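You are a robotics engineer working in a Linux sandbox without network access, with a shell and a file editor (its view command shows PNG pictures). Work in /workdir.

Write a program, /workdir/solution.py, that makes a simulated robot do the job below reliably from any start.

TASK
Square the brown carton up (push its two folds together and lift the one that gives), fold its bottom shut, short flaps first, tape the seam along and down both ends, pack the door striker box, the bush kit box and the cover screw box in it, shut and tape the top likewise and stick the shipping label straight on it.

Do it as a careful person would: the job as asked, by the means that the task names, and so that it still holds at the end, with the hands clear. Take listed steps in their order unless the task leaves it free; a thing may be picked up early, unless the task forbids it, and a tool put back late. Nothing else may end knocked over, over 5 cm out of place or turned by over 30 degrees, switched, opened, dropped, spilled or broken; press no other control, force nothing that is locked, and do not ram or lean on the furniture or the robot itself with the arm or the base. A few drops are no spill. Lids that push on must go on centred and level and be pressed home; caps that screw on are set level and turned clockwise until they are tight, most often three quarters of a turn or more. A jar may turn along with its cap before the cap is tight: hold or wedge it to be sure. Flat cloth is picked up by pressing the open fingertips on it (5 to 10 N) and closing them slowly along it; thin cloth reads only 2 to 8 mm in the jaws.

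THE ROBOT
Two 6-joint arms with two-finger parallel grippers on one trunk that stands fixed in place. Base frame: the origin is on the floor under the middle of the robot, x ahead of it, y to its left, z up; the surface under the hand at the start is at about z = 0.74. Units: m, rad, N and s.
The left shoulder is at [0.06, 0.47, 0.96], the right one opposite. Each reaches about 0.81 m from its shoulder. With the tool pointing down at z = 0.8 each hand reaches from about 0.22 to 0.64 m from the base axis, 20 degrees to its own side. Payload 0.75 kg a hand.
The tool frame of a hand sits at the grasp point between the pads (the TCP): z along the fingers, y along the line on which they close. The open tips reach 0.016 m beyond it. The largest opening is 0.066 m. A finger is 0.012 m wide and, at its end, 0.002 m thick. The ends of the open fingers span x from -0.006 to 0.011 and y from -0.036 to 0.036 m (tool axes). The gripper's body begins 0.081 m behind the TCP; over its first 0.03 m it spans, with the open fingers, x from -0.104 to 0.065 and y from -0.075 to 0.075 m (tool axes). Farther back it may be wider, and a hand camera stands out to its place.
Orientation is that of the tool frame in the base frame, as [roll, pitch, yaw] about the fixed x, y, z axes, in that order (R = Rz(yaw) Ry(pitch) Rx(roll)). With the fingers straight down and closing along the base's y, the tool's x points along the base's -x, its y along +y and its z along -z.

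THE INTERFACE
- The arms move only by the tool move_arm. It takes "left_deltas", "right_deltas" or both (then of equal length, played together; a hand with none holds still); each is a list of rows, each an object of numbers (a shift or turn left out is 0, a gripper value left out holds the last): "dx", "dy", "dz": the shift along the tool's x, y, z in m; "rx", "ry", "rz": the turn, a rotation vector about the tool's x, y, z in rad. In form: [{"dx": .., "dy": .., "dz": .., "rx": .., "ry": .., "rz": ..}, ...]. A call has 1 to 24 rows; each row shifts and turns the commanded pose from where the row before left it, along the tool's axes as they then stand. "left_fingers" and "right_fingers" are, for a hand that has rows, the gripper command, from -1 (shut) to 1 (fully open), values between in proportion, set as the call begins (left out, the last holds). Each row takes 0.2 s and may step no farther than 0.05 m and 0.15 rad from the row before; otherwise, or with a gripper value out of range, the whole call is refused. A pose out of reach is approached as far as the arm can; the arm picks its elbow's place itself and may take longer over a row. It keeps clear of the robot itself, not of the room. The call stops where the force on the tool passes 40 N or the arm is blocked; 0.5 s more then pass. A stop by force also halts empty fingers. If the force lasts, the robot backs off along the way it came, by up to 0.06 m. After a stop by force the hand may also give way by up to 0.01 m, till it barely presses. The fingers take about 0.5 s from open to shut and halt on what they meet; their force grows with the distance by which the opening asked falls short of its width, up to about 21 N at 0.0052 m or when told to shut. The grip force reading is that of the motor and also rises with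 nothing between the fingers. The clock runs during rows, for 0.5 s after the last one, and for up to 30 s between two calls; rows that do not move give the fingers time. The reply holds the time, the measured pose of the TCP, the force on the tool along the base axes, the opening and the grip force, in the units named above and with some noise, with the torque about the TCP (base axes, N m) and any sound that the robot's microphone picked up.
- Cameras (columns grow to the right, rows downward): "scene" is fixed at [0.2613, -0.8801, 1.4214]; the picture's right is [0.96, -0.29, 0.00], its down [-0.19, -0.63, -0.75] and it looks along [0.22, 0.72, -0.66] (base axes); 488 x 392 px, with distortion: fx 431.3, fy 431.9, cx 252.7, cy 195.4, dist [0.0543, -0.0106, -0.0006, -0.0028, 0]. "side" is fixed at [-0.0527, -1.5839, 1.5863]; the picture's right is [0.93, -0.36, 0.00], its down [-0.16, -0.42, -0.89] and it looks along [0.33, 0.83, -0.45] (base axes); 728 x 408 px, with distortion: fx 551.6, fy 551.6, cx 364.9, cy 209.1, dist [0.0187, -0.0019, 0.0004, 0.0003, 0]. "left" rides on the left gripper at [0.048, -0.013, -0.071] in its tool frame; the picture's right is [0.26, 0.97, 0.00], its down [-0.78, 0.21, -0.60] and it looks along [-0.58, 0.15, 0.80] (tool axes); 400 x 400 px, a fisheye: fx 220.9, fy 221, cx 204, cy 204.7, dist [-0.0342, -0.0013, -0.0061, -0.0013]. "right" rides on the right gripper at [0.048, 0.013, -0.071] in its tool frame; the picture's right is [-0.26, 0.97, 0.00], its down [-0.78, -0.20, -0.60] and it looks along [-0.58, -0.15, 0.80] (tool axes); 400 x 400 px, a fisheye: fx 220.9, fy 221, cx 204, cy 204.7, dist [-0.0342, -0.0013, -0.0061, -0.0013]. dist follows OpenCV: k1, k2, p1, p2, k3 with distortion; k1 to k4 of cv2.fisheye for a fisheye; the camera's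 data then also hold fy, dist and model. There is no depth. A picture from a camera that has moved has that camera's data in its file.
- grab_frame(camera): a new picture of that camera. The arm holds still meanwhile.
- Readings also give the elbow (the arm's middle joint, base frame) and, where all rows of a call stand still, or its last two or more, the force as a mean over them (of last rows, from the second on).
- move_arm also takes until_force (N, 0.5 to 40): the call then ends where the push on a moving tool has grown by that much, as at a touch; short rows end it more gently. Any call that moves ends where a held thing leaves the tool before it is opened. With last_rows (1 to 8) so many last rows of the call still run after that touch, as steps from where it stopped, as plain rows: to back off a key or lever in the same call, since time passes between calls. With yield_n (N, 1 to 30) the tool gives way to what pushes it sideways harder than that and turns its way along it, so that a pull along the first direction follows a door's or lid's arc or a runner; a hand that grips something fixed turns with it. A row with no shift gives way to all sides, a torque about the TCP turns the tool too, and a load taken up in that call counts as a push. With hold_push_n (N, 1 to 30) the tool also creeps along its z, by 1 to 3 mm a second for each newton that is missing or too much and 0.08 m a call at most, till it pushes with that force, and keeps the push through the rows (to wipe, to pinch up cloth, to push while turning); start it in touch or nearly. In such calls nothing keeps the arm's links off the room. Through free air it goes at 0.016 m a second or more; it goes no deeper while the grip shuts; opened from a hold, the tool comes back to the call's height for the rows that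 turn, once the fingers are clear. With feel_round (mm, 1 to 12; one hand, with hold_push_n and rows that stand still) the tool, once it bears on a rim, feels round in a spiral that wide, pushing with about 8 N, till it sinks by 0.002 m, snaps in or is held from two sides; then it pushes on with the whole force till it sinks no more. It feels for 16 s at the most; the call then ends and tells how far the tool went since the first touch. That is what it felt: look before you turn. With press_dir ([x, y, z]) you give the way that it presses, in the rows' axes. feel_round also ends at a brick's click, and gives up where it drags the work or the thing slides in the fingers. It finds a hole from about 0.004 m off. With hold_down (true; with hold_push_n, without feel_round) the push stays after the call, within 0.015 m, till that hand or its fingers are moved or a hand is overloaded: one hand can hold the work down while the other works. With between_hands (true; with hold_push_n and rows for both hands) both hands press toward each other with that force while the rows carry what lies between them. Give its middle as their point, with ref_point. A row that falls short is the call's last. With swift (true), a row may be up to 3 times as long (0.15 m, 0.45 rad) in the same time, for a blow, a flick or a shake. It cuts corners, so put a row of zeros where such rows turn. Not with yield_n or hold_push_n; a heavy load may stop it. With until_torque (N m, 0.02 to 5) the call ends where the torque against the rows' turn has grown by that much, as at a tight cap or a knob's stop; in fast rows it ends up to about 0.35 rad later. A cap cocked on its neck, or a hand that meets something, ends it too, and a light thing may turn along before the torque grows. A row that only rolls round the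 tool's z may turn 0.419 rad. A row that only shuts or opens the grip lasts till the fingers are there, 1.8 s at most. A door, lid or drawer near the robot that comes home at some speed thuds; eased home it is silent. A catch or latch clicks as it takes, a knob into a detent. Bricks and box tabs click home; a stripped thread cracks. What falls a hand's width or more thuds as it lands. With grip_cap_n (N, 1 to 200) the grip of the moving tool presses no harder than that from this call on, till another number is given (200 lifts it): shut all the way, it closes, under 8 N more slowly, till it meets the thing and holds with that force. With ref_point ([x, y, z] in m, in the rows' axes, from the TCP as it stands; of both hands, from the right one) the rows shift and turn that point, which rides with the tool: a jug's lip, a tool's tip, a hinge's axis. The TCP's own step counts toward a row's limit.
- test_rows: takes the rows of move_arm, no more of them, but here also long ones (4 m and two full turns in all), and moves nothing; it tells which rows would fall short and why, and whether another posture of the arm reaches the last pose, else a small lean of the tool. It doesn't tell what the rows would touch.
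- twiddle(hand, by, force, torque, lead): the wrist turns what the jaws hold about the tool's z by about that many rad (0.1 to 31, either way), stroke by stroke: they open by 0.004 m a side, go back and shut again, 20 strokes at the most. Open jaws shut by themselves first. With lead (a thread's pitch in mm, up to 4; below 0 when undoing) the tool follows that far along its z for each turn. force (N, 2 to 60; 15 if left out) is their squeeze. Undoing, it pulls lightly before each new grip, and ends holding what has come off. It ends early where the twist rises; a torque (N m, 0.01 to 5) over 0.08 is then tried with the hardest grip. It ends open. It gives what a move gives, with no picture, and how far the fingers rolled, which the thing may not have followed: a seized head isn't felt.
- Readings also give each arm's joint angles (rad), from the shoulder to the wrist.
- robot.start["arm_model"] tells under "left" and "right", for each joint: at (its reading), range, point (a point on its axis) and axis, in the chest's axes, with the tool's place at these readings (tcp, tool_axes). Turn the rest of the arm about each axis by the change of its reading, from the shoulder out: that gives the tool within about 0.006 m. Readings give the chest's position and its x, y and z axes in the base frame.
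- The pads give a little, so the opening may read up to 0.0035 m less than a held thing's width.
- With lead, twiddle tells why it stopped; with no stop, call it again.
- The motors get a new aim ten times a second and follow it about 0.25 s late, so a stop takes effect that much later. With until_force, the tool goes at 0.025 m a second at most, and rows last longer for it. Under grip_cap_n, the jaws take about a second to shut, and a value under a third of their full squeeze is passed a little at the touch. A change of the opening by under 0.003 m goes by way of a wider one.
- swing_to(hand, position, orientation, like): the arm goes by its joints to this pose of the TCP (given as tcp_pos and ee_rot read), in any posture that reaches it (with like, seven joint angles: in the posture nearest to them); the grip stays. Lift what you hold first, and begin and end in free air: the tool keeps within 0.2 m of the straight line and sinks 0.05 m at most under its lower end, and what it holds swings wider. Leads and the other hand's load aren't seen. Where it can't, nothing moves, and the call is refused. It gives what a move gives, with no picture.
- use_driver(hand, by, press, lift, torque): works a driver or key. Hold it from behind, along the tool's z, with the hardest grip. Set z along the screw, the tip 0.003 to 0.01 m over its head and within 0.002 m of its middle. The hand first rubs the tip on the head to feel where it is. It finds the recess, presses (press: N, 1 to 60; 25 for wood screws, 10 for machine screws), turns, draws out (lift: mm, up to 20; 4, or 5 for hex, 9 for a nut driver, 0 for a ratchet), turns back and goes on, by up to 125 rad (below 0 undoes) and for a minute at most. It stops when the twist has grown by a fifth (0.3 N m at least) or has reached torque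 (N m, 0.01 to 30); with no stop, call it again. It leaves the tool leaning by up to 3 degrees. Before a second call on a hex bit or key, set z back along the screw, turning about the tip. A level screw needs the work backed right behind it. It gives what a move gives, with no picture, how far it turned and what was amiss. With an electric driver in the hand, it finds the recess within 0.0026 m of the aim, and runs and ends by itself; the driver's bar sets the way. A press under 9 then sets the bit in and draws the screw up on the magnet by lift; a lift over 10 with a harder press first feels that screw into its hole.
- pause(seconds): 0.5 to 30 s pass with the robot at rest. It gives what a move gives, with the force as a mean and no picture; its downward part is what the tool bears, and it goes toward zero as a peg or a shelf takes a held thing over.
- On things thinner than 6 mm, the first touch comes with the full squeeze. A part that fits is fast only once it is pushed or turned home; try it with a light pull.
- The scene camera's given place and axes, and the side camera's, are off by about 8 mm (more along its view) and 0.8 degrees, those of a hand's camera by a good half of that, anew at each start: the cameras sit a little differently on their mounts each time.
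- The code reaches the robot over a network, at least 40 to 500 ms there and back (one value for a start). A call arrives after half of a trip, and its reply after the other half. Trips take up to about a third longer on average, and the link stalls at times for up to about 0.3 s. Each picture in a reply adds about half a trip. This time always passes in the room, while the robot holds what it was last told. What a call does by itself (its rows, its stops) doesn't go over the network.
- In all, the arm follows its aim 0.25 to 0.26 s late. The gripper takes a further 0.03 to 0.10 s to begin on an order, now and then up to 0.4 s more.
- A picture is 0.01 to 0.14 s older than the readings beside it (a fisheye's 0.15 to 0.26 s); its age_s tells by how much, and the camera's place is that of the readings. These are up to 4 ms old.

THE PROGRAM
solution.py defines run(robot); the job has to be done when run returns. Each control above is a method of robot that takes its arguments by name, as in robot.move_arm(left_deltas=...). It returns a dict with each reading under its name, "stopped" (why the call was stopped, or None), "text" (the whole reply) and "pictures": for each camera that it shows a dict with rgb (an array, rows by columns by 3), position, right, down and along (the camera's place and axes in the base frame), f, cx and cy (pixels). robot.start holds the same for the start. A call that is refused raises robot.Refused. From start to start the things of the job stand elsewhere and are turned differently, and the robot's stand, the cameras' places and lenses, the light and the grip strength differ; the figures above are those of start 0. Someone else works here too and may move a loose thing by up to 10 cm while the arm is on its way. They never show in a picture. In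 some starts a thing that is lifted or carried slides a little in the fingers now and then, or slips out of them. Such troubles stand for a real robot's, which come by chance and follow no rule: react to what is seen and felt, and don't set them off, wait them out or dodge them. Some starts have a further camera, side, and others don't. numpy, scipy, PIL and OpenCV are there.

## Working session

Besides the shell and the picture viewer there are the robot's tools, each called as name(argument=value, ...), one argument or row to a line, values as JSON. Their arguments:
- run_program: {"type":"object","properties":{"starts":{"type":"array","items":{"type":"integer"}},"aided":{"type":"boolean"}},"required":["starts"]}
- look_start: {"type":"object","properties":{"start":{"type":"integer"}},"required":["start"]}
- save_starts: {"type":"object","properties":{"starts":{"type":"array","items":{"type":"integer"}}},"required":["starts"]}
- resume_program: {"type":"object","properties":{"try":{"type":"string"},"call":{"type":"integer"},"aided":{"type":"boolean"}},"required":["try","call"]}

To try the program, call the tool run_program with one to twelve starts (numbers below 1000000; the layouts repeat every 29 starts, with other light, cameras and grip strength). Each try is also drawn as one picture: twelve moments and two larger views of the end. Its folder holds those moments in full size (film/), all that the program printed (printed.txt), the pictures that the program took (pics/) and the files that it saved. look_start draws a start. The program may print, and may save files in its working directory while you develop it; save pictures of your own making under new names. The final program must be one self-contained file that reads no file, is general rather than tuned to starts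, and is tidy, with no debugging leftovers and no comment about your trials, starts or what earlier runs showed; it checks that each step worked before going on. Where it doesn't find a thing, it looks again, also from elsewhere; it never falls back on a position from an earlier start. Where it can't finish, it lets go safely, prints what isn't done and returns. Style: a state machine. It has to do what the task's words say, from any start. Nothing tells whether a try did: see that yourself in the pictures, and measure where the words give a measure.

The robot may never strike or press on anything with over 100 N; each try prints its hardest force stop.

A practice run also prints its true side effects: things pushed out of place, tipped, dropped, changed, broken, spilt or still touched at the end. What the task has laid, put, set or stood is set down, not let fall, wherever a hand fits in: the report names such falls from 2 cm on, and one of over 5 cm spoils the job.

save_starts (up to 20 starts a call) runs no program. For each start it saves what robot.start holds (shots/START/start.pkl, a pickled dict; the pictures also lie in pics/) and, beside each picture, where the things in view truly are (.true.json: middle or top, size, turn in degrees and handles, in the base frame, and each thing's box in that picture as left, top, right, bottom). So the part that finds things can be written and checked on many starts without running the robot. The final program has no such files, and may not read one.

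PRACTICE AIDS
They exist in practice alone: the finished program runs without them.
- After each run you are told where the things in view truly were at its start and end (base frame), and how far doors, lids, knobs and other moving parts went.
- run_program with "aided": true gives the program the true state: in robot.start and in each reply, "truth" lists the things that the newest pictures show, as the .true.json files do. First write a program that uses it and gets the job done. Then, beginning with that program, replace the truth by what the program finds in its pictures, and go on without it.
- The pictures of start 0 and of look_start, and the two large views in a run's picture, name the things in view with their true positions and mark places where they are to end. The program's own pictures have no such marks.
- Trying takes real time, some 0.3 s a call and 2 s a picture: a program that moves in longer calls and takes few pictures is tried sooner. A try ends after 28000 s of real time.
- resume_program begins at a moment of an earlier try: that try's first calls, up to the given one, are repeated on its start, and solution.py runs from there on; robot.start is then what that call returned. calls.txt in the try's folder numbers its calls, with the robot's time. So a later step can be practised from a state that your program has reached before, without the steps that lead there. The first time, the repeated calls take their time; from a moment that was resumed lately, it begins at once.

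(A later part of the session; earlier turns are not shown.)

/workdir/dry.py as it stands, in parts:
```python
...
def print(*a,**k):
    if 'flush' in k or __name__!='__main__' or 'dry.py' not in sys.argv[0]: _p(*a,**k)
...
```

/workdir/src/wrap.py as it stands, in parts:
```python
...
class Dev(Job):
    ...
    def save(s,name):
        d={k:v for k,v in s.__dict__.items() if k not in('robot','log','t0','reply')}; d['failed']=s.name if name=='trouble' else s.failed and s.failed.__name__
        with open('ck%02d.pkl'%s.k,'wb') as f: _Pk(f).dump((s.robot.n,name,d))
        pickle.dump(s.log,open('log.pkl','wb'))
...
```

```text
truly, at the start (base frame, m): brown carton middle [0.377, -0.143, 0.742], turned -95.0 degrees; door striker box middle [0.345, 0.22, 0.761], turned -132.0 degrees; brown carton inside top [0.333, -0.139, 0.818], turned -95.0 degrees; bush kit box middle [0.414, 0.053, 0.758], turned 33.0 degrees; cover screw box middle [0.561, 0.041, 0.755], turned -4.0 degrees; shipping label middle [0.648, 0.117, 0.815], turned -89.0 degrees; brown carton left wall middle [0.38, -0.108, 0.748], turned to 2.0 degrees (shut 90.0, open 0.0); brown carton left top flap middle [0.465, -0.115, 0.748], turned to 0.0 degrees (shut 90.0, open 0.0); brown carton front top flap middle [0.466, -0.15, 0.742], turned to 0.0 degrees (shut 90.0, open 0.0); brown carton left bottom flap middle [0.295, -0.101, 0.748], turned to 0.0 degrees (shut 90.0, open 0.0); brown carton front bottom flap middle [0.289, -0.136, 0.742], turned to 0.0 degrees (shut 90.0, open 0.0); brown carton back wall middle [0.365, -0.292, 0.751], turned to 178.0 degrees (shut 90.0, open 0.0); brown carton back top flap middle [0.453, -0.3, 0.751], turned to 0.0 degrees (shut 90.0, open 0.0); brown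 carton back bottom flap middle [0.276, -0.285, 0.751], turned to 0.0 degrees (shut 90.0, open 0.0); brown carton right wall middle [0.362, -0.328, 0.744], turned to 2.0 degrees (shut 90.0, open 0.0); brown carton right top flap middle [0.447, -0.335, 0.744], turned to -0.0 degrees (shut 90.0, open 0.0)
truly, at the end (base frame, m): brown carton middle [0.436, -0.052, 0.792], turned -57.0 degrees; door striker box middle [0.415, -0.142, 0.768], turned 31.0 degrees; brown carton inside top [0.371, -0.094, 0.748], turned -57.0 degrees; bush kit box middle [0.364, -0.026, 0.765], turned 33.0 degrees; cover screw box middle [0.401, -0.076, 0.758], turned 33.0 degrees; shipping label middle [0.403, -0.072, 0.845], turned -149.0 degrees; brown carton right top flap middle [0.412, -0.156, 0.839], turned to 90.0 degrees (shut 90.0, open 0.0); brown carton back top flap middle [0.339, -0.115, 0.843], turned to 89.8 degrees (shut 90.0, open 0.0); brown carton back wall middle [0.307, -0.136, 0.792], turned to 90.3 degrees (shut 90.0, open 0.0); brown carton right wall middle [0.432, -0.188, 0.792], turned to 89.7 degrees (shut 90.0, open 0.0); brown carton front top flap middle [0.404, -0.072, 0.843], turned to 90.3 degrees (shut 90.0, open 0.0); red tape gun middle [0.485, -0.514, 0.769], turned 10.0 degrees
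truly, parts that move: brown carton left wall turns from 90 (shut) to 0 (open) degrees: 2 at the start, 2 to 129.5 on the way, 89.7 at the end; brown carton left top flap turns from 90 (shut) to 0 (open) degrees: 0 at the start, 0 to 124.7 on the way, 90 at the end; brown carton front top flap turns from 90 (shut) to 0 (open) degrees: 0 at the start, -0.9 to 90.3 on the way, 90.3 at the end; brown carton left bottom flap turns from 90 (shut) to 0 (open) degrees: 0 at the start, 0 to 125.4 on the way, 89.7 at the end; brown carton front bottom flap turns from 90 (shut) to 0 (open) degrees: 0 at the start, 0 to 90.3 on the way, 90 at the end; brown carton back wall turns from 90 (shut) to 0 (open) degrees: 178 at the start, 50.5 to 178 on the way, 90.3 at the end; brown carton back top flap turns from 90 (shut) to 0 (open) degrees: 0 at the start, -0.7 to 90.3 on the way, 89.8 at the end; brown carton back bottom flap turns from 90 (shut) to 0 (open) degrees: 0 at the start, 0 to 90.3 on the way, 90 at the end
take_gun: the carton does not stand as it should
The job is done.

start 132: the program ran to its end; ended at 1365 s after 673 calls; force stops 0; side effects: none; picture: runs/107_start132/film.png
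truly, at the start (base frame, m): brown carton middle [0.47, -0.289, 0.742], turned 11.0 degrees; door striker box middle [0.398, 0.023, 0.761], turned -18.0 degrees; brown carton inside top [0.478, -0.333, 0.818], turned 11.0 degrees; bush kit box middle [0.578, -0.025, 0.758], turned 17.0 degrees; cover screw box middle [0.394, 0.195, 0.755], turned -87.0 degrees; shipping label middle [0.614, 0.155, 0.815], turned -62.0 degrees; brown carton left wall middle [0.436, -0.295, 0.748], turned to 2.0 degrees (shut 90.0, open 0.0); brown carton left top flap middle [0.42, -0.212, 0.748], turned to 0.0 degrees (shut 90.0, open 0.0); brown carton front top flap middle [0.454, -0.202, 0.742], turned to 0.0 degrees (shut 90.0, open 0.0); brown carton left bottom flap middle [0.451, -0.379, 0.748], turned to 0.0 degrees (shut 90.0, open 0.0); brown carton front bottom flap middle [0.487, -0.376, 0.742], turned to 0.0 degrees (shut 90.0, open 0.0); brown carton back wall middle [0.618, -0.261, 0.751], turned to 178.0 degrees (shut 90.0, open 0.0); brown carton back top flap middle [0.601, -0.174, 0.751], turned to 0.0 degrees (shut 90.0, open 0.0); brown carton back bottom flap middle [0.634, -0.349, 0.751], turned to 0.0 degrees (shut 90.0, open 0.0); brown carton right top flap middle [0.637, -0.171, 0.744], turned to -0.0 degrees (shut 90.0, open 0.0); red tape gun middle [0.534, -0.566, 0.769], turned 10.0 degrees
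truly, at the end (base frame, m): brown carton middle [0.427, -0.05, 0.792], turned -56.0 degrees; door striker box middle [0.411, -0.144, 0.768], turned -148.0 degrees; brown carton inside top [0.363, -0.093, 0.748], turned -56.0 degrees; bush kit box middle [0.357, -0.025, 0.765], turned 32.0 degrees; cover screw box middle [0.391, -0.08, 0.758], turned -147.0 degrees; shipping label middle [0.395, -0.072, 0.845], turned -148.0 degrees; brown carton right top flap middle [0.404, -0.158, 0.839], turned to 90.0 degrees (shut 90.0, open 0.0); brown carton back top flap middle [0.334, -0.12, 0.843], turned to 89.7 degrees (shut 90.0, open 0.0); brown carton back wall middle [0.302, -0.141, 0.792], turned to 92.6 degrees (shut 90.0, open 0.0); brown carton right wall middle [0.426, -0.189, 0.792], turned to 87.4 degrees (shut 90.0, open 0.0); brown carton front top flap middle [0.395, -0.072, 0.843], turned to 90.3 degrees (shut 90.0, open 0.0)
truly, parts that move: brown carton left wall turns from 90 (shut) to 0 (open) degrees: 2 at the start, 2 to 129.2 on the way, 87.4 at the end; brown carton left top flap turns from 90 (shut) to 0 (open) degrees: 0 at the start, -1.4 to 124.2 on the way, 90 at the end; brown carton front top flap turns from 90 (shut) to 0 (open) degrees: 0 at the start, -0.7 to 90.3 on the way, 90.3 at the end; brown carton left bottom flap turns from 90 (shut) to 0 (open) degrees: 0 at the start, 0 to 127 on the way, 89.7 at the end; brown carton front bottom flap turns from 90 (shut) to 0 (open) degrees: 0 at the start, 0 to 90 on the way, 90 at the end; brown carton back wall turns from 90 (shut) to 0 (open) degrees: 178 at the start, 50.8 to 178 on the way, 92.6 at the end; brown carton back top flap turns from 90 (shut) to 0 (open) degrees: 0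 at the start, -1 to 90.3 on the way, 89.7 at the end; brown carton back bottom flap turns from 90 (shut) to 0 (open) degrees: 0 at the start, -0.3 to 90.3 on the way, 90 at the end
The job is done.

start 133: the program ran to its end; ended at 1234 s after 645 calls; force stops 0; side effects: none; picture: runs/107_start133/film.png
truly, at the start (base frame, m): brown carton middle [0.358, -0.099, 0.742], turned 23.0 degrees; door striker box middle [0.497, 0.349, 0.761], turned 6.0 degrees; brown carton inside top [0.375, -0.14, 0.818], turned 23.0 degrees; bush kit box middle [0.331, 0.19, 0.758], turned 4.0 degrees; cover screw box middle [0.43, 0.155, 0.755], turned 12.0 degrees; shipping label middle [0.613, 0.189, 0.815], turned -67.0 degrees; brown carton left wall middle [0.326, -0.113, 0.748], turned to 2.0 degrees (shut 90.0, open 0.0); brown carton left bottom flap middle [0.358, -0.191, 0.748], turned to 0.0 degrees (shut 90.0, open 0.0); brown carton front bottom flap middle [0.392, -0.181, 0.742], turned to 0.0 degrees (shut 90.0, open 0.0); brown carton left top flap middle [0.293, -0.034, 0.748], turned to 0.0 degrees (shut 90.0, open 0.0); brown carton front top flap middle [0.324, -0.017, 0.742], turned to 0.0 degrees (shut 90.0, open 0.0); brown carton back wall middle [0.496, -0.042, 0.751], turned to 178.0 degrees (shut 90.0, open 0.0); brown carton back bottom flap middle [0.531, -0.124, 0.751], turned to 0.0 degrees (shut 90.0, open 0.0); brown carton back top flap middle [0.462, 0.04, 0.751], turned to 0.0 degrees (shut 90.0, open 0.0); brown carton right wall middle [0.529, -0.028, 0.744], turned to 2.0 degrees (shut 90.0, open 0.0); brown carton right bottom flap middle [0.562, -0.106, 0.745], turned to 0.4 degrees (shut 90.0, open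 0.0)
truly, at the end (base frame, m): brown carton middle [0.444, -0.042, 0.792], turned -62.0 degrees; door striker box middle [0.416, -0.137, 0.768], turned -154.0 degrees; brown carton inside top [0.376, -0.078, 0.748], turned -62.0 degrees; bush kit box middle [0.374, -0.009, 0.765], turned -151.0 degrees; cover screw box middle [0.406, -0.061, 0.758], turned 29.0 degrees; shipping label middle [0.414, -0.059, 0.845], turned -154.0 degrees; brown carton right top flap middle [0.41, -0.145, 0.839], turned to 90.0 degrees (shut 90.0, open 0.0); red tape gun middle [0.436, -0.415, 0.769], turned 10.0 degrees; brown carton back top flap middle [0.344, -0.099, 0.843], turned to 89.8 degrees (shut 90.0, open 0.0); brown carton right wall middle [0.429, -0.179, 0.792], turned to 88.5 degrees (shut 90.0, open 0.0); brown carton back wall middle [0.31, -0.117, 0.792], turned to 91.5 degrees (shut 90.0, open 0.0); brown carton front top flap middle [0.41, -0.06, 0.843], turned to 90.3 degrees (shut 90.0, open 0.0)
truly, parts that move: brown carton left wall turns from 90 (shut) to 0 (open) degrees: 2 at the start, 2 to 128.7 on the way, 88.5 at the end; brown carton left bottom flap turns from 90 (shut) to 0 (open) degrees: 0 at the start, 0 to 126.8 on the way, 89.7 at the end; brown carton front bottom flap turns from 90 (shut) to 0 (open) degrees: 0 at the start, -1.5 to 90.3 on the way, 90 at the end; brown carton left top flap turns from 90 (shut) to 0 (open) degrees: 0 at the start, 0 to 126.1 on the way, 90 at the end; brown carton front top flap turns from 90 (shut) to 0 (open) degrees: 0 at the start, -0.8 to 90.3 on the way, 90.3 at the end; brown carton back wall turns from 90 (shut) to 0 (open) degrees: 178 at the start, 51.3 to 178 on the way, 91.5 at the end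; brown carton back bottom flap turns from 90 (shut) to 0 (open) degrees: 0 at the start, -1.4 to 90.3 on the way, 90 at the end; brown carton back top flap turns from 90 (shut) to 0 (open) degrees: 0 at the start, -0.9 to 90.3 on the way, 89.8 at the end
The job is done.

start 138: the program ran to its end; ended at 1106 s after 623 calls; force stops 0; side effects: none; picture: runs/107_start138/film.png
truly, at the start (base frame, m): brown carton middle [0.401, -0.192, 0.742], turned -104.0 degrees; door striker box middle [0.293, 0.035, 0.761], turned 87.0 degrees; brown carton inside top [0.357, -0.182, 0.818], turned -104.0 degrees; bush kit box middle [0.474, 0.089, 0.758], turned -78.0 degrees; cover screw box middle [0.378, 0.067, 0.755], turned -62.0 degrees; shipping label middle [0.552, 0.124, 0.815], turned -97.0 degrees; brown carton left wall middle [0.409, -0.158, 0.748], turned to 2.0 degrees (shut 90.0, open 0.0); brown carton left bottom flap middle [0.327, -0.138, 0.748], turned to 0.0 degrees (shut 90.0, open 0.0); brown carton front bottom flap middle [0.314, -0.171, 0.742], turned to 0.0 degrees (shut 90.0, open 0.0); brown carton left top flap middle [0.492, -0.178, 0.748], turned to 0.0 degrees (shut 90.0, open 0.0); brown carton front top flap middle [0.487, -0.213, 0.742], turned to 0.0 degrees (shut 90.0, open 0.0); brown carton back wall middle [0.365, -0.338, 0.751], turned to 178.0 degrees (shut 90.0, open 0.0); brown carton back bottom flap middle [0.279, -0.317, 0.751], turned to 0.0 degrees (shut 90.0, open 0.0); brown carton back top flap middle [0.452, -0.359, 0.751], turned to 0.0 degrees (shut 90.0, open 0.0); label feeder middle [0.585, 0.12, 0.777], turned -97.0 degrees; red tape gun middle [0.434, -0.566, 0.769], turned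 10.0 degrees
truly, at the end (base frame, m): brown carton middle [0.442, -0.051, 0.792], turned -63.0 degrees; door striker box middle [0.413, -0.143, 0.768], turned -152.0 degrees; brown carton inside top [0.374, -0.086, 0.748], turned -63.0 degrees; bush kit box middle [0.367, -0.02, 0.765], turned 29.0 degrees; cover screw box middle [0.401, -0.078, 0.758], turned -151.0 degrees; shipping label middle [0.409, -0.067, 0.845], turned -154.0 degrees; brown carton right top flap middle [0.409, -0.155, 0.839], turned to 90.0 degrees (shut 90.0, open 0.0); brown carton back top flap middle [0.343, -0.11, 0.843], turned to 89.8 degrees (shut 90.0, open 0.0); brown carton right wall middle [0.427, -0.189, 0.792], turned to 87.4 degrees (shut 90.0, open 0.0); brown carton back wall middle [0.309, -0.128, 0.792], turned to 92.6 degrees (shut 90.0, open 0.0); red tape gun middle [0.433, -0.568, 0.769], turned 11.0 degrees; brown carton front top flap middle [0.409, -0.069, 0.843], turned to 90.3 degrees (shut 90.0, open 0.0)
truly, parts that move: brown carton left wall turns from 90 (shut) to 0 (open) degrees: 2 at the start, 2 to 128.6 on the way, 87.4 at the end; brown carton left bottom flap turns from 90 (shut) to 0 (open) degrees: 0 at the start, 0 to 126.6 on the way, 89.7 at the end; brown carton front bottom flap turns from 90 (shut) to 0 (open) degrees: 0 at the start, 0 to 90.3 on the way, 90 at the end; brown carton left top flap turns from 90 (shut) to 0 (open) degrees: 0 at the start, 0 to 124.6 on the way, 90 at the end; brown carton front top flap turns from 90 (shut) to 0 (open) degrees: 0 at the start, -0.2 to 90.3 on the way, 90.3 at the end; brown carton back wall turns from 90 (shut) to 0 (open) degrees: 178 at the start, 51.4 to 178 on the way, 92.6 at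 the end; brown carton back bottom flap turns from 90 (shut) to 0 (open) degrees: 0 at the start, -0.1 to 90.3 on the way, 90 at the end; brown carton back top flap turns from 90 (shut) to 0 (open) degrees: 0 at the start, -0.9 to 90.3 on the way, 89.8 at the end
The job is done.

start 143: the program ran to its end; ended at 419 s after 274 calls; force stops 0; side effects: sp carton front bottom is still touched; picture: runs/107_start143/film.png
truly, at the start (base frame, m): brown carton middle [0.449, -0.287, 0.742], turned -114.0 degrees; door striker box middle [0.333, -0.015, 0.761], turned -105.0 degrees; brown carton inside top [0.408, -0.269, 0.818], turned -114.0 degrees; bush kit box middle [0.61, -0.121, 0.758], turned 70.0 degrees; cover screw box middle [0.531, 0.181, 0.755], turned 19.0 degrees; shipping label middle [0.504, 0.021, 0.815], turned -73.0 degrees; brown carton left bottom flap middle [0.385, -0.221, 0.748], turned to 0.0 degrees (shut 90.0, open 0.0); brown carton front bottom flap middle [0.367, -0.251, 0.742], turned to 0.0 degrees (shut 90.0, open 0.0); brown carton back bottom flap middle [0.306, -0.388, 0.751], turned to 0.0 degrees (shut 90.0, open 0.0); brown carton left wall middle [0.463, -0.255, 0.748], turned to 2.0 degrees (shut 90.0, open 0.0); brown carton back wall middle [0.387, -0.424, 0.751], turned to 178.0 degrees (shut 90.0, open 0.0); brown carton right bottom flap middle [0.295, -0.421, 0.744], turned to -0.0 degrees (shut 90.0, open 0.0); brown carton left top flap middle [0.54, -0.29, 0.748], turned to 0.0 degrees (shut 90.0, open 0.0); brown carton front top flap middle [0.53, -0.324, 0.742], turned to 0.0 degrees (shut 90.0, open 0.0); label feeder middle [0.536, 0.031, 0.777], turned -73.0 degrees; brown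 carton back top flap middle [0.468, -0.461, 0.751], turned to 0.0 degrees (shut 90.0, open 0.0)
truly, at the end (base frame, m): brown carton middle [0.226, -0.082, 0.804], turned -89.0 degrees; door striker box middle [0.331, 0.24, 0.761], turned 179.0 degrees; brown carton inside top [0.226, -0.083, 0.893], turned -89.0 degrees; bush kit box middle [0.472, 0.279, 0.758], turned -90.0 degrees; cover screw box middle [0.531, 0.181, 0.755], turned 19.0 degrees; shipping label middle [0.504, 0.021, 0.815], turned -73.0 degrees; brown carton right bottom flap middle [0.193, -0.211, 0.911], turned to -0.0 degrees (shut 90.0, open 0.0); brown carton right wall middle [0.266, -0.209, 0.868], turned to 78.2 degrees (shut 90.0, open 0.0); brown carton back bottom flap middle [0.226, -0.114, 0.979], turned to 0.0 degrees (shut 90.0, open 0.0); brown carton back wall middle [0.303, -0.113, 0.934], turned to 101.8 degrees (shut 90.0, open 0.0); brown carton right top flap middle [0.339, -0.208, 0.825], turned to -0.0 degrees (shut 90.0, open 0.0); brown carton back top flap middle [0.38, -0.111, 0.889], turned to -1.1 degrees (shut 90.0, open 0.0); brown carton front bottom flap middle [0.149, -0.084, 0.85], turned to 0.0 degrees (shut 90.0, open 0.0); brown carton left bottom flap middle [0.19, 0.013, 0.914], turned to 0.3 degrees (shut 90.0, open 0.0); brown carton left wall middle [0.263, 0.014, 0.87], turned to 78.2 degrees (shut 90.0, open 0.0)
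truly, parts that move: brown carton left bottom flap turns from 90 (shut) to 0 (open) degrees: 0 at the start, 0 to 0.4 on the way, 0.3 at the end; brown carton front bottom flap turns from 90 (shut) to 0 (open) degrees: 0 at the start, 0 to 0 on the way, 0 at the end; brown carton back bottom flap turns from 90 (shut) to 0 (open) degrees: 0 at the start, 0 to 0 on the way, 0 at the end; brown carton left wall turns from 90 (shut) to 0 (open) degrees: 2 at the start, 2 to 129.8 on the way, 78.2 at the end; brown carton back wall turns from 90 (shut) to 0 (open) degrees: 178 at the start, 50.2 to 178 on the way, 101.8 at the end; brown carton right bottom flap turns from 90 (shut) to 0 (open) degrees: -0 at the start, -0 to -0 on the way, -0 at the end; brown carton left top flap turns from 90 (shut) to 0 (open) degrees: 0 at the start, -0.2 to 0.1 on the way, -0.2 at the end; brown carton front top flap turns from 90 (shut) to 0 (open) degrees: 0 at the start, 0 to 2.5 on the way, 1.9 at the end
set_at_station: the carton does not stand as it should
set_at_station: the carton does not stand as it should
set_at_station: the carton does not stand as it should
set_at_station: the carton does not stand as it should
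Not done: square the carton up, tape the bottom, pack the door striker box, pack the bush kit box, pack the cover screw box, tape the top, put the tape gun back, stick the label on.
```

```bash
cd /workdir; cp solution.py old/final_107.py; mkdir -p old/src_107 && cp src/*.py old/src_107/; ls runs/107_start143 runs/107_start143/pics | head -30; ls runs/107_start143/pics | wc -l; sed -n 195,250p runs/107_start143/calls.txt | cut -c1-200
```

```text
runs/107_start143:
calls.txt
film
film.png
pics
printed.txt
solution.py

runs/107_start143/pics:
000_left.json
000_left.png
000_right.json
000_right.png
000_scene.json
000_scene.png
000_side.json
000_side.png
004_scene.json
004_scene.png
007_left.json
007_left.png
011_left.json
011_left.png
015_left.json
015_left.png
018_left.json
018_left.png
024_left.json
024_left.png
028_left.json
120
195 332.0 s move_arm
196 333.1 s pause
197 333.1 s grab_frame
198 334.1 s move_arm
199 335.1 s pause
200 335.2 s grab_frame
201 335.3 s grab_frame
202 336.7 s move_arm
203 337.4 s move_arm
204 338.2 s move_arm
205 340.2 s move_arm
206 340.9 s move_arm
207 343.1 s move_arm
208 344.1 s pause
209 344.2 s grab_frame
210 346.2 s move_arm
211 347.2 s pause
212 347.3 s grab_frame
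213 347.4 s grab_frame
214 350.2 s move_arm
215 351.3 s pause
216 351.4 s grab_frame
217 353.0 s move_arm
218 354.0 s pause
219 354.1 s grab_frame
220 354.1 s grab_frame
221 355.6 s move_arm
222 356.4 s move_arm
223 357.1 s move_arm
224 359.1 s move_arm
225 359.8 s move_arm
226 362.0 s move_arm
227 363.0 s pause
228 363.1 s grab_frame
229 365.1 s move_arm
230 366.1 s pause
231 366.2 s grab_frame
232 366.3 s grab_frame
233 369.4 s move_arm
234 370.4 s pause
235 370.5 s grab_frame
236 371.7 s move_arm
237 372.7 s pause
238 372.8 s grab_frame
239 372.9 s grab_frame
240 374.3 s move_arm
241 375.0 s move_arm
242 375.8 s move_arm
243 377.9 s move_arm
244 378.6 s move_arm
245 380.9 s move_arm
246 381.9 s pause
247 382.0 s grab_frame
248 383.4 s move_arm
249 384.4 s pause
250 384.5 s grab_frame
```

View /workdir/runs/107_start143/film.png

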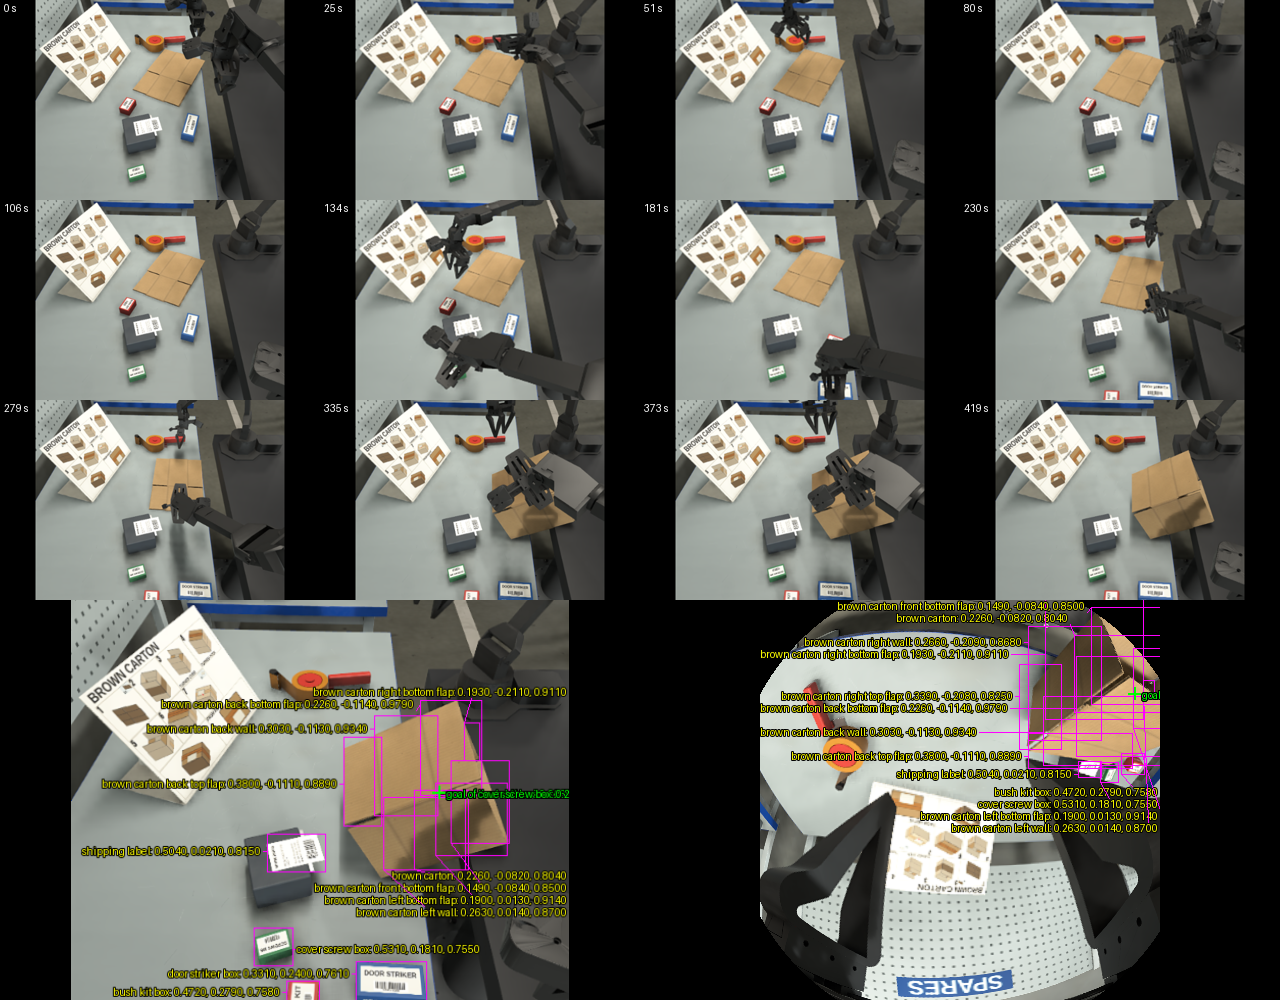

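```bash
cd /workdir && sed -n 160,196p runs/107_start143/calls.txt | tr '\n' ';'; head -3 runs/107_start143/calls.txt; cat > peek.py <<'E'
def run(robot):
    for c in ('scene', 'left', 'right'):
        r = robot.grab_frame(camera=c)
    print(r['text'][:900])
E
cp peek.py solution.py
```

```text
160 278.0 s pause;161 278.0 s grab_frame;162 279.1 s pause;163 279.1 s grab_frame;164 279.3 s grab_frame;165 281.5 s move_arm;166 282.3 s move_arm;167 283.2 s move_arm;168 284.0 s move_arm;169 284.9 s move_arm;170 286.1 s move_arm;171 286.9 s move_arm;172 287.9 s move_arm;173 288.8 s move_arm;174 289.8 s move_arm;175 290.8 s move_arm;176 291.7 s move_arm;177 293.2 s move_arm;178 294.5 s move_arm;179 295.7 s move_arm;180 301.1 s move_arm;181 305.1 s move_arm;182 306.3 s move_arm;183 307.4 s move_arm;184 308.4 s move_arm;185 311.9 s pause;186 315.1 s move_arm;187 316.1 s move_arm;188 320.1 s move_arm;189 321.1 s pause;190 321.3 s grab_frame;191 325.9 s move_arm;192 327.0 s pause;193 327.0 s grab_frame;194 327.1 s grab_frame;195 332.0 s move_arm;196 333.1 s pause;1 0.8 s move_arm
2 3.3 s move_arm
3 4.9 s move_arm
```

resume_program(
  try="107_start143",
  call=185,
)

```text
start 143: the program ran to its end; ended at 312 s after 3 calls; force stops 0; side effects: sp carton is still touched; sp carton back is still touched; sp carton left is still touched; sp carton right is still touched; picture: runs/108_start143/film.png
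truly, at the start (base frame, m): brown carton middle [0.449, -0.287, 0.742], turned -114.0 degrees; door striker box middle [0.333, -0.015, 0.761], turned -105.0 degrees; brown carton inside top [0.408, -0.269, 0.818], turned -114.0 degrees; bush kit box middle [0.61, -0.121, 0.758], turned 70.0 degrees; cover screw box middle [0.531, 0.181, 0.755], turned 19.0 degrees; shipping label middle [0.504, 0.021, 0.815], turned -73.0 degrees; brown carton left bottom flap middle [0.385, -0.221, 0.748], turned to 0.0 degrees (shut 90.0, open 0.0); brown carton front bottom flap middle [0.367, -0.251, 0.742], turned to 0.0 degrees (shut 90.0, open 0.0); brown carton back bottom flap middle [0.306, -0.388, 0.751], turned to 0.0 degrees (shut 90.0, open 0.0); brown carton left wall middle [0.463, -0.255, 0.748], turned to 2.0 degrees (shut 90.0, open 0.0); brown carton back wall middle [0.387, -0.424, 0.751], turned to 178.0 degrees (shut 90.0, open 0.0); brown carton right bottom flap middle [0.295, -0.421, 0.744], turned to -0.0 degrees (shut 90.0, open 0.0); brown carton left top flap middle [0.54, -0.29, 0.748], turned to 0.0 degrees (shut 90.0, open 0.0); brown carton front top flap middle [0.53, -0.324, 0.742], turned to 0.0 degrees (shut 90.0, open 0.0); label feeder middle [0.536, 0.031, 0.777], turned -73.0 degrees; brown carton back top flap middle [0.468, -0.461, 0.751], turned to 0.0 degrees (shut 90.0, open 0.0)
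truly, at the end (base frame, m): brown carton middle [0.297, -0.125, 0.875], turned -101.0 degrees; door striker box middle [0.331, 0.24, 0.761], turned 179.0 degrees; brown carton inside top [0.352, -0.146, 0.941], turned -101.0 degrees; bush kit box middle [0.472, 0.279, 0.758], turned -90.0 degrees; cover screw box middle [0.531, 0.181, 0.755], turned 19.0 degrees; shipping label middle [0.504, 0.021, 0.815], turned -73.0 degrees; brown carton left wall middle [0.381, 0.016, 0.919], turned to 129.8 degrees (shut 90.0, open 0.0); brown carton right wall middle [0.34, -0.2, 0.884], turned to 129.8 degrees (shut 90.0, open 0.0); brown carton right top flap middle [0.37, -0.193, 0.805], turned to -0.0 degrees (shut 90.0, open 0.0); brown carton left top flap middle [0.41, 0.024, 0.84], turned to -0.2 degrees (shut 90.0, open 0.0); brown carton back wall middle [0.424, -0.059, 0.929], turned to 50.2 degrees (shut 90.0, open 0.0); brown carton left bottom flap middle [0.351, 0.009, 0.998], turned to 0.3 degrees (shut 90.0, open 0.0); brown carton back top flap middle [0.456, -0.052, 0.846], turned to -1.4 degrees (shut 90.0, open 0.0); brown carton front top flap middle [0.329, -0.117, 0.792], turned to 1.8 degrees (shut 90.0, open 0.0); brown carton right bottom flap middle [0.31, -0.207, 0.963], turned to -0.0 degrees (shut 90.0, open 0.0); brown carton back bottom flap middle [0.393, -0.067, 1.011], turned to 0.0 degrees (shut 90.0, open 0.0)
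truly, parts that move: brown carton left bottom flap turns from 90 (shut) to 0 (open) degrees: 0 at the start, 0 to 0.4 on the way, 0.3 at the end; brown carton front bottom flap turns from 90 (shut) to 0 (open) degrees: 0 at the start, 0 to 0 on the way, 0 at the end; brown carton back bottom flap turns from 90 (shut) to 0 (open) degrees: 0 at the start, 0 to 0 on the way, 0 at the end; brown carton left wall turns from 90 (shut) to 0 (open) degrees: 2 at the start, 2 to 129.8 on the way, 129.8 at the end; brown carton back wall turns from 90 (shut) to 0 (open) degrees: 178 at the start, 50.2 to 178 on the way, 50.2 at the end; brown carton right bottom flap turns from 90 (shut) to 0 (open) degrees: -0 at the start, -0 to -0 on the way, -0 at the end; brown carton left top flap turns from 90 (shut) to 0 (open) degrees: 0 at the start, -0.2 to 0.1 on the way, -0.2 at the end; brown carton front top flap turns from 90 (shut) to 0 (open) degrees: 0 at the start, 0 to 2.5 on the way, 1.8 at the end
taken
```

```bash
cd /workdir && cp old/final_107.py solution.py; cat > mont.py <<'E'
#!/usr/bin/env python3
# mont.py COLS HEIGHT files... -> v/m.png
import sys; from PIL import Image, ImageDraw
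c,h=int(sys.argv[1]),int(sys.argv[2]); I=[]
for f in sys.argv[3:]:
    i=Image.open(f).convert('RGB'); i=i.resize((i.width*h//i.height,h),Image.LANCZOS); ImageDraw.Draw(i).text((3,3),f.split('/')[-1][:-4],fill=(255,255,0)); I.append(i)
R=[I[k:k+c] for k in range(0,len(I),c)]; M=Image.new('RGB',(max(sum(i.width for i in r) for r in R),h*len(R)))
for y,r in enumerate(R):
    x=0
    for i in r: M.paste(i,(x,y*h)); x+=i.width
M.save('/workdir/v/m.png')
E
chmod +x mont.py; ls runs/108_start143/pics; ./mont.py 3 390 runs/108_start143/pics/000_{scene,left,right}.png runs/107_start143/pics/{190_left,193_right,194_scene}.png
```

```text
220_scene.json
220_scene.png
221_left.json
221_left.png
222_right.json
222_right.pngTraceback (most recent call last):
  File "/workdir/./mont.py", line 6, in <module>
    i=Image.open(f).convert('RGB'); i=i.resize((i.width*h//i.height,h),Image.LANCZOS); ImageDraw.Draw(i).text((3,3),f.split('/')[-1][:-4],fill=(255,255,0)); I.append(i)
      ~~~~~~~~~~^^^
    fp = builtins.open(filename, "rb")
FileNotFoundError: [Errno 2] No such file or directory: 'runs/108_start143/pics/000_scene.png'
```

View /workdir/v/m.png

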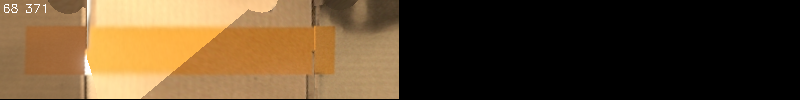

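```bash
cd /workdir && ./mont.py 3 390 runs/108_start143/pics/22{0_scene,1_left,2_right}.png; ls runs/108_start143/film
```

```text
00_0s.png
01_21s.png
02_38s.png
03_69s.png
04_87s.png
05_109s.png
06_134s.png
07_158s.png
08_195s.png
09_244s.png
10_288s.png
11_312s.png
```

View /workdir/v/m.png

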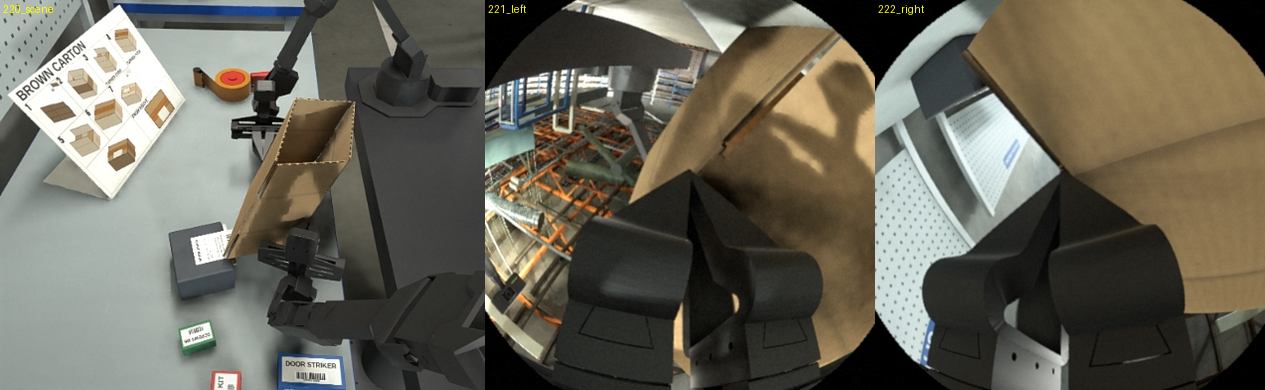

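```bash
cd /workdir && ls runs/107_start123/pics/*.png | sed 's/.*\///; s/.png//' | tail -n +95 | tr '\n' ' '; grep -n "def gun_in_hand" -A32 src/f_see.py; grep -n "def taped" -A24 src/f_see.py
```

```text
635_right 641_right 647_left 650_right 651_scene 656_left 658_right 669_right 670_scene 675_right 684_right 694_right 702_right 719_right 725_right 730_left 733_right 734_scene 739_left 741_right 752_right 753_scene 758_right 767_right 778_right 784_right 790_right 796_right 801_left 804_right 805_scene 810_left 812_right 823_right 824_scene 829_right 839_right 843_right 852_right 864_right 871_right 877_right 882_left 885_right 886_scene 891_left 893_right 904_right 905_scene 910_right 919_right 931_right 937_right 958_right 964_right 267:def gun_in_hand(view, grip):
268-    """The gun's frame in the hand that took the view, or None if it is not there."""
269-    def slipped(v):
270-        return grip.inv @ put(grip.p, grip.p + v[:3], rot(v[3:]))
271-
272-    view.cover, hand = view.cover[:0], view.hand.true_pose(view.q)
273-    fit = Fit([view], 'red', lambda v: gun_faces(hand @ slipped(v)), np.zeros(6), [0.004] * 3 + [0.1] * 3, (40, 24, 12, 6, 3, 3))
274-    print('   in hand', round(fit.share, 2), (fit.values * ([1e3] * 3 + [1 / DEG] * 3)).round(1))  # DEV
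275-    return slipped(fit.values) if fit.share > 0.45 else None
276-
277-
278-ARM_SPREAD = vec(10, 10, 10, 40, 40, 40, 6, 6, 4, 8, 8, 4, 4, 4, 8, 8) * 1e-3
279-
280-
281-def calibrate(views, place, reaches):
282-    """Fits the errors of the arms that took the views, and the place of the flat carton that they show."""
283-    hands = list(dict.fromkeys(view.hand for view in views))
284-
285-    def build(values):
286-        for hand, errors in zip(hands, values[3:].reshape(-1, 16)):
287-            hand.set_errors(errors)
288-        for view in views:
289-            view.place()
290-        return flat_faces(on_bench(*values[:3]))
291-
292-    fit = Fit(views, 'brown', build, np.r_[flat_values(place), np.zeros(16 * len(hands))],
293-              np.r_[0.02, 0.02, 0.03, np.tile(ARM_SPREAD, len(hands))], reaches)
294-    return fit, on_bench(*fit.values[:3])
295-
296-
297-def mounting(view, place):
298-    """Where a fixed camera truly is, from the flat carton at a known place."""
299-    given = view.pose
251:def taped(views, top, start, end, normal):
252-    """Whether a line on the carton differs in colour, all along, from the card on either side of it."""
253-    across, found = np.outer((-0.04, -0.033, -0.014, -0.008, 0.008, 0.014, 0.033, 0.04), X), []
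254-    logs = [np.log(cv2.GaussianBlur(view.rgb.astype(np.float32), (0, 0), 1) + 5) for view in views]
255-    for spot in np.linspace(start, end, 21):
256-        points, contrasts = top(spot + across), []
257-        for view, log in zip(views, logs):
258-            if view.shows(points).all() and unit(view.pose.p - top(spot)) @ top.R @ normal > 0.3:
259-                colours = view.sample(log, points[None])[0]
260-                hues = colours[:, ::2] - colours[:, 1:2]
261-                contrasts.append(min(norm(hues[2:6].mean(0) - side.mean(0)) for side in (hues[:2], hues[6:])))
262-        found += sorted(contrasts)[-1:]
263-    print('   taped', len(found), *('%.0f' % (c * 100) for c in np.percentile(found or [0], (0, 50))))  # DEV
264-    return len(found) > 3 and min(found) > max(0.06, 0.3 * np.median(found))
265-
266-
267-def gun_in_hand(view, grip):
268-    """The gun's frame in the hand that took the view, or None if it is not there."""
269-    def slipped(v):
270-        return grip.inv @ put(grip.p, grip.p + v[:3], rot(v[3:]))
271-
272-    view.cover, hand = view.cover[:0], view.hand.true_pose(view.q)
273-    fit = Fit([view], 'red', lambda v: gun_faces(hand @ slipped(v)), np.zeros(6), [0.004] * 3 + [0.1] * 3, (40, 24, 12, 6, 3, 3))
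274-    print('   in hand', round(fit.share, 2), (fit.values * ([1e3] * 3 + [1 / DEG] * 3)).round(1))  # DEV
275-    return slipped(fit.values) if fit.share > 0.45 else None
```

```bash
cd /workdir && ls runs/107_start123/pics/*.png | sed 's/.*\///; s/.png//' | sed -n 70,95p | tr '\n' ' '; P=runs/107_start123/pics; ./mont.py 5 300 $P/{647_left,650_right,651_scene,656_left,658_right,730_left,733_right,734_scene,739_left,741_right,801_left,804_right,805_scene,810_left,812_right,882_left,885_right,886_scene,891_left,893_right}.png
```

```text
450_left 453_right 454_scene 459_left 471_left 474_left 477_right 478_scene 483_left 497_left 500_left 504_right 505_scene 520_left 523_right 524_scene 540_left 543_right 544_scene 581_right 582_scene 586_right 594_right 606_right 617_right 635_right 
```

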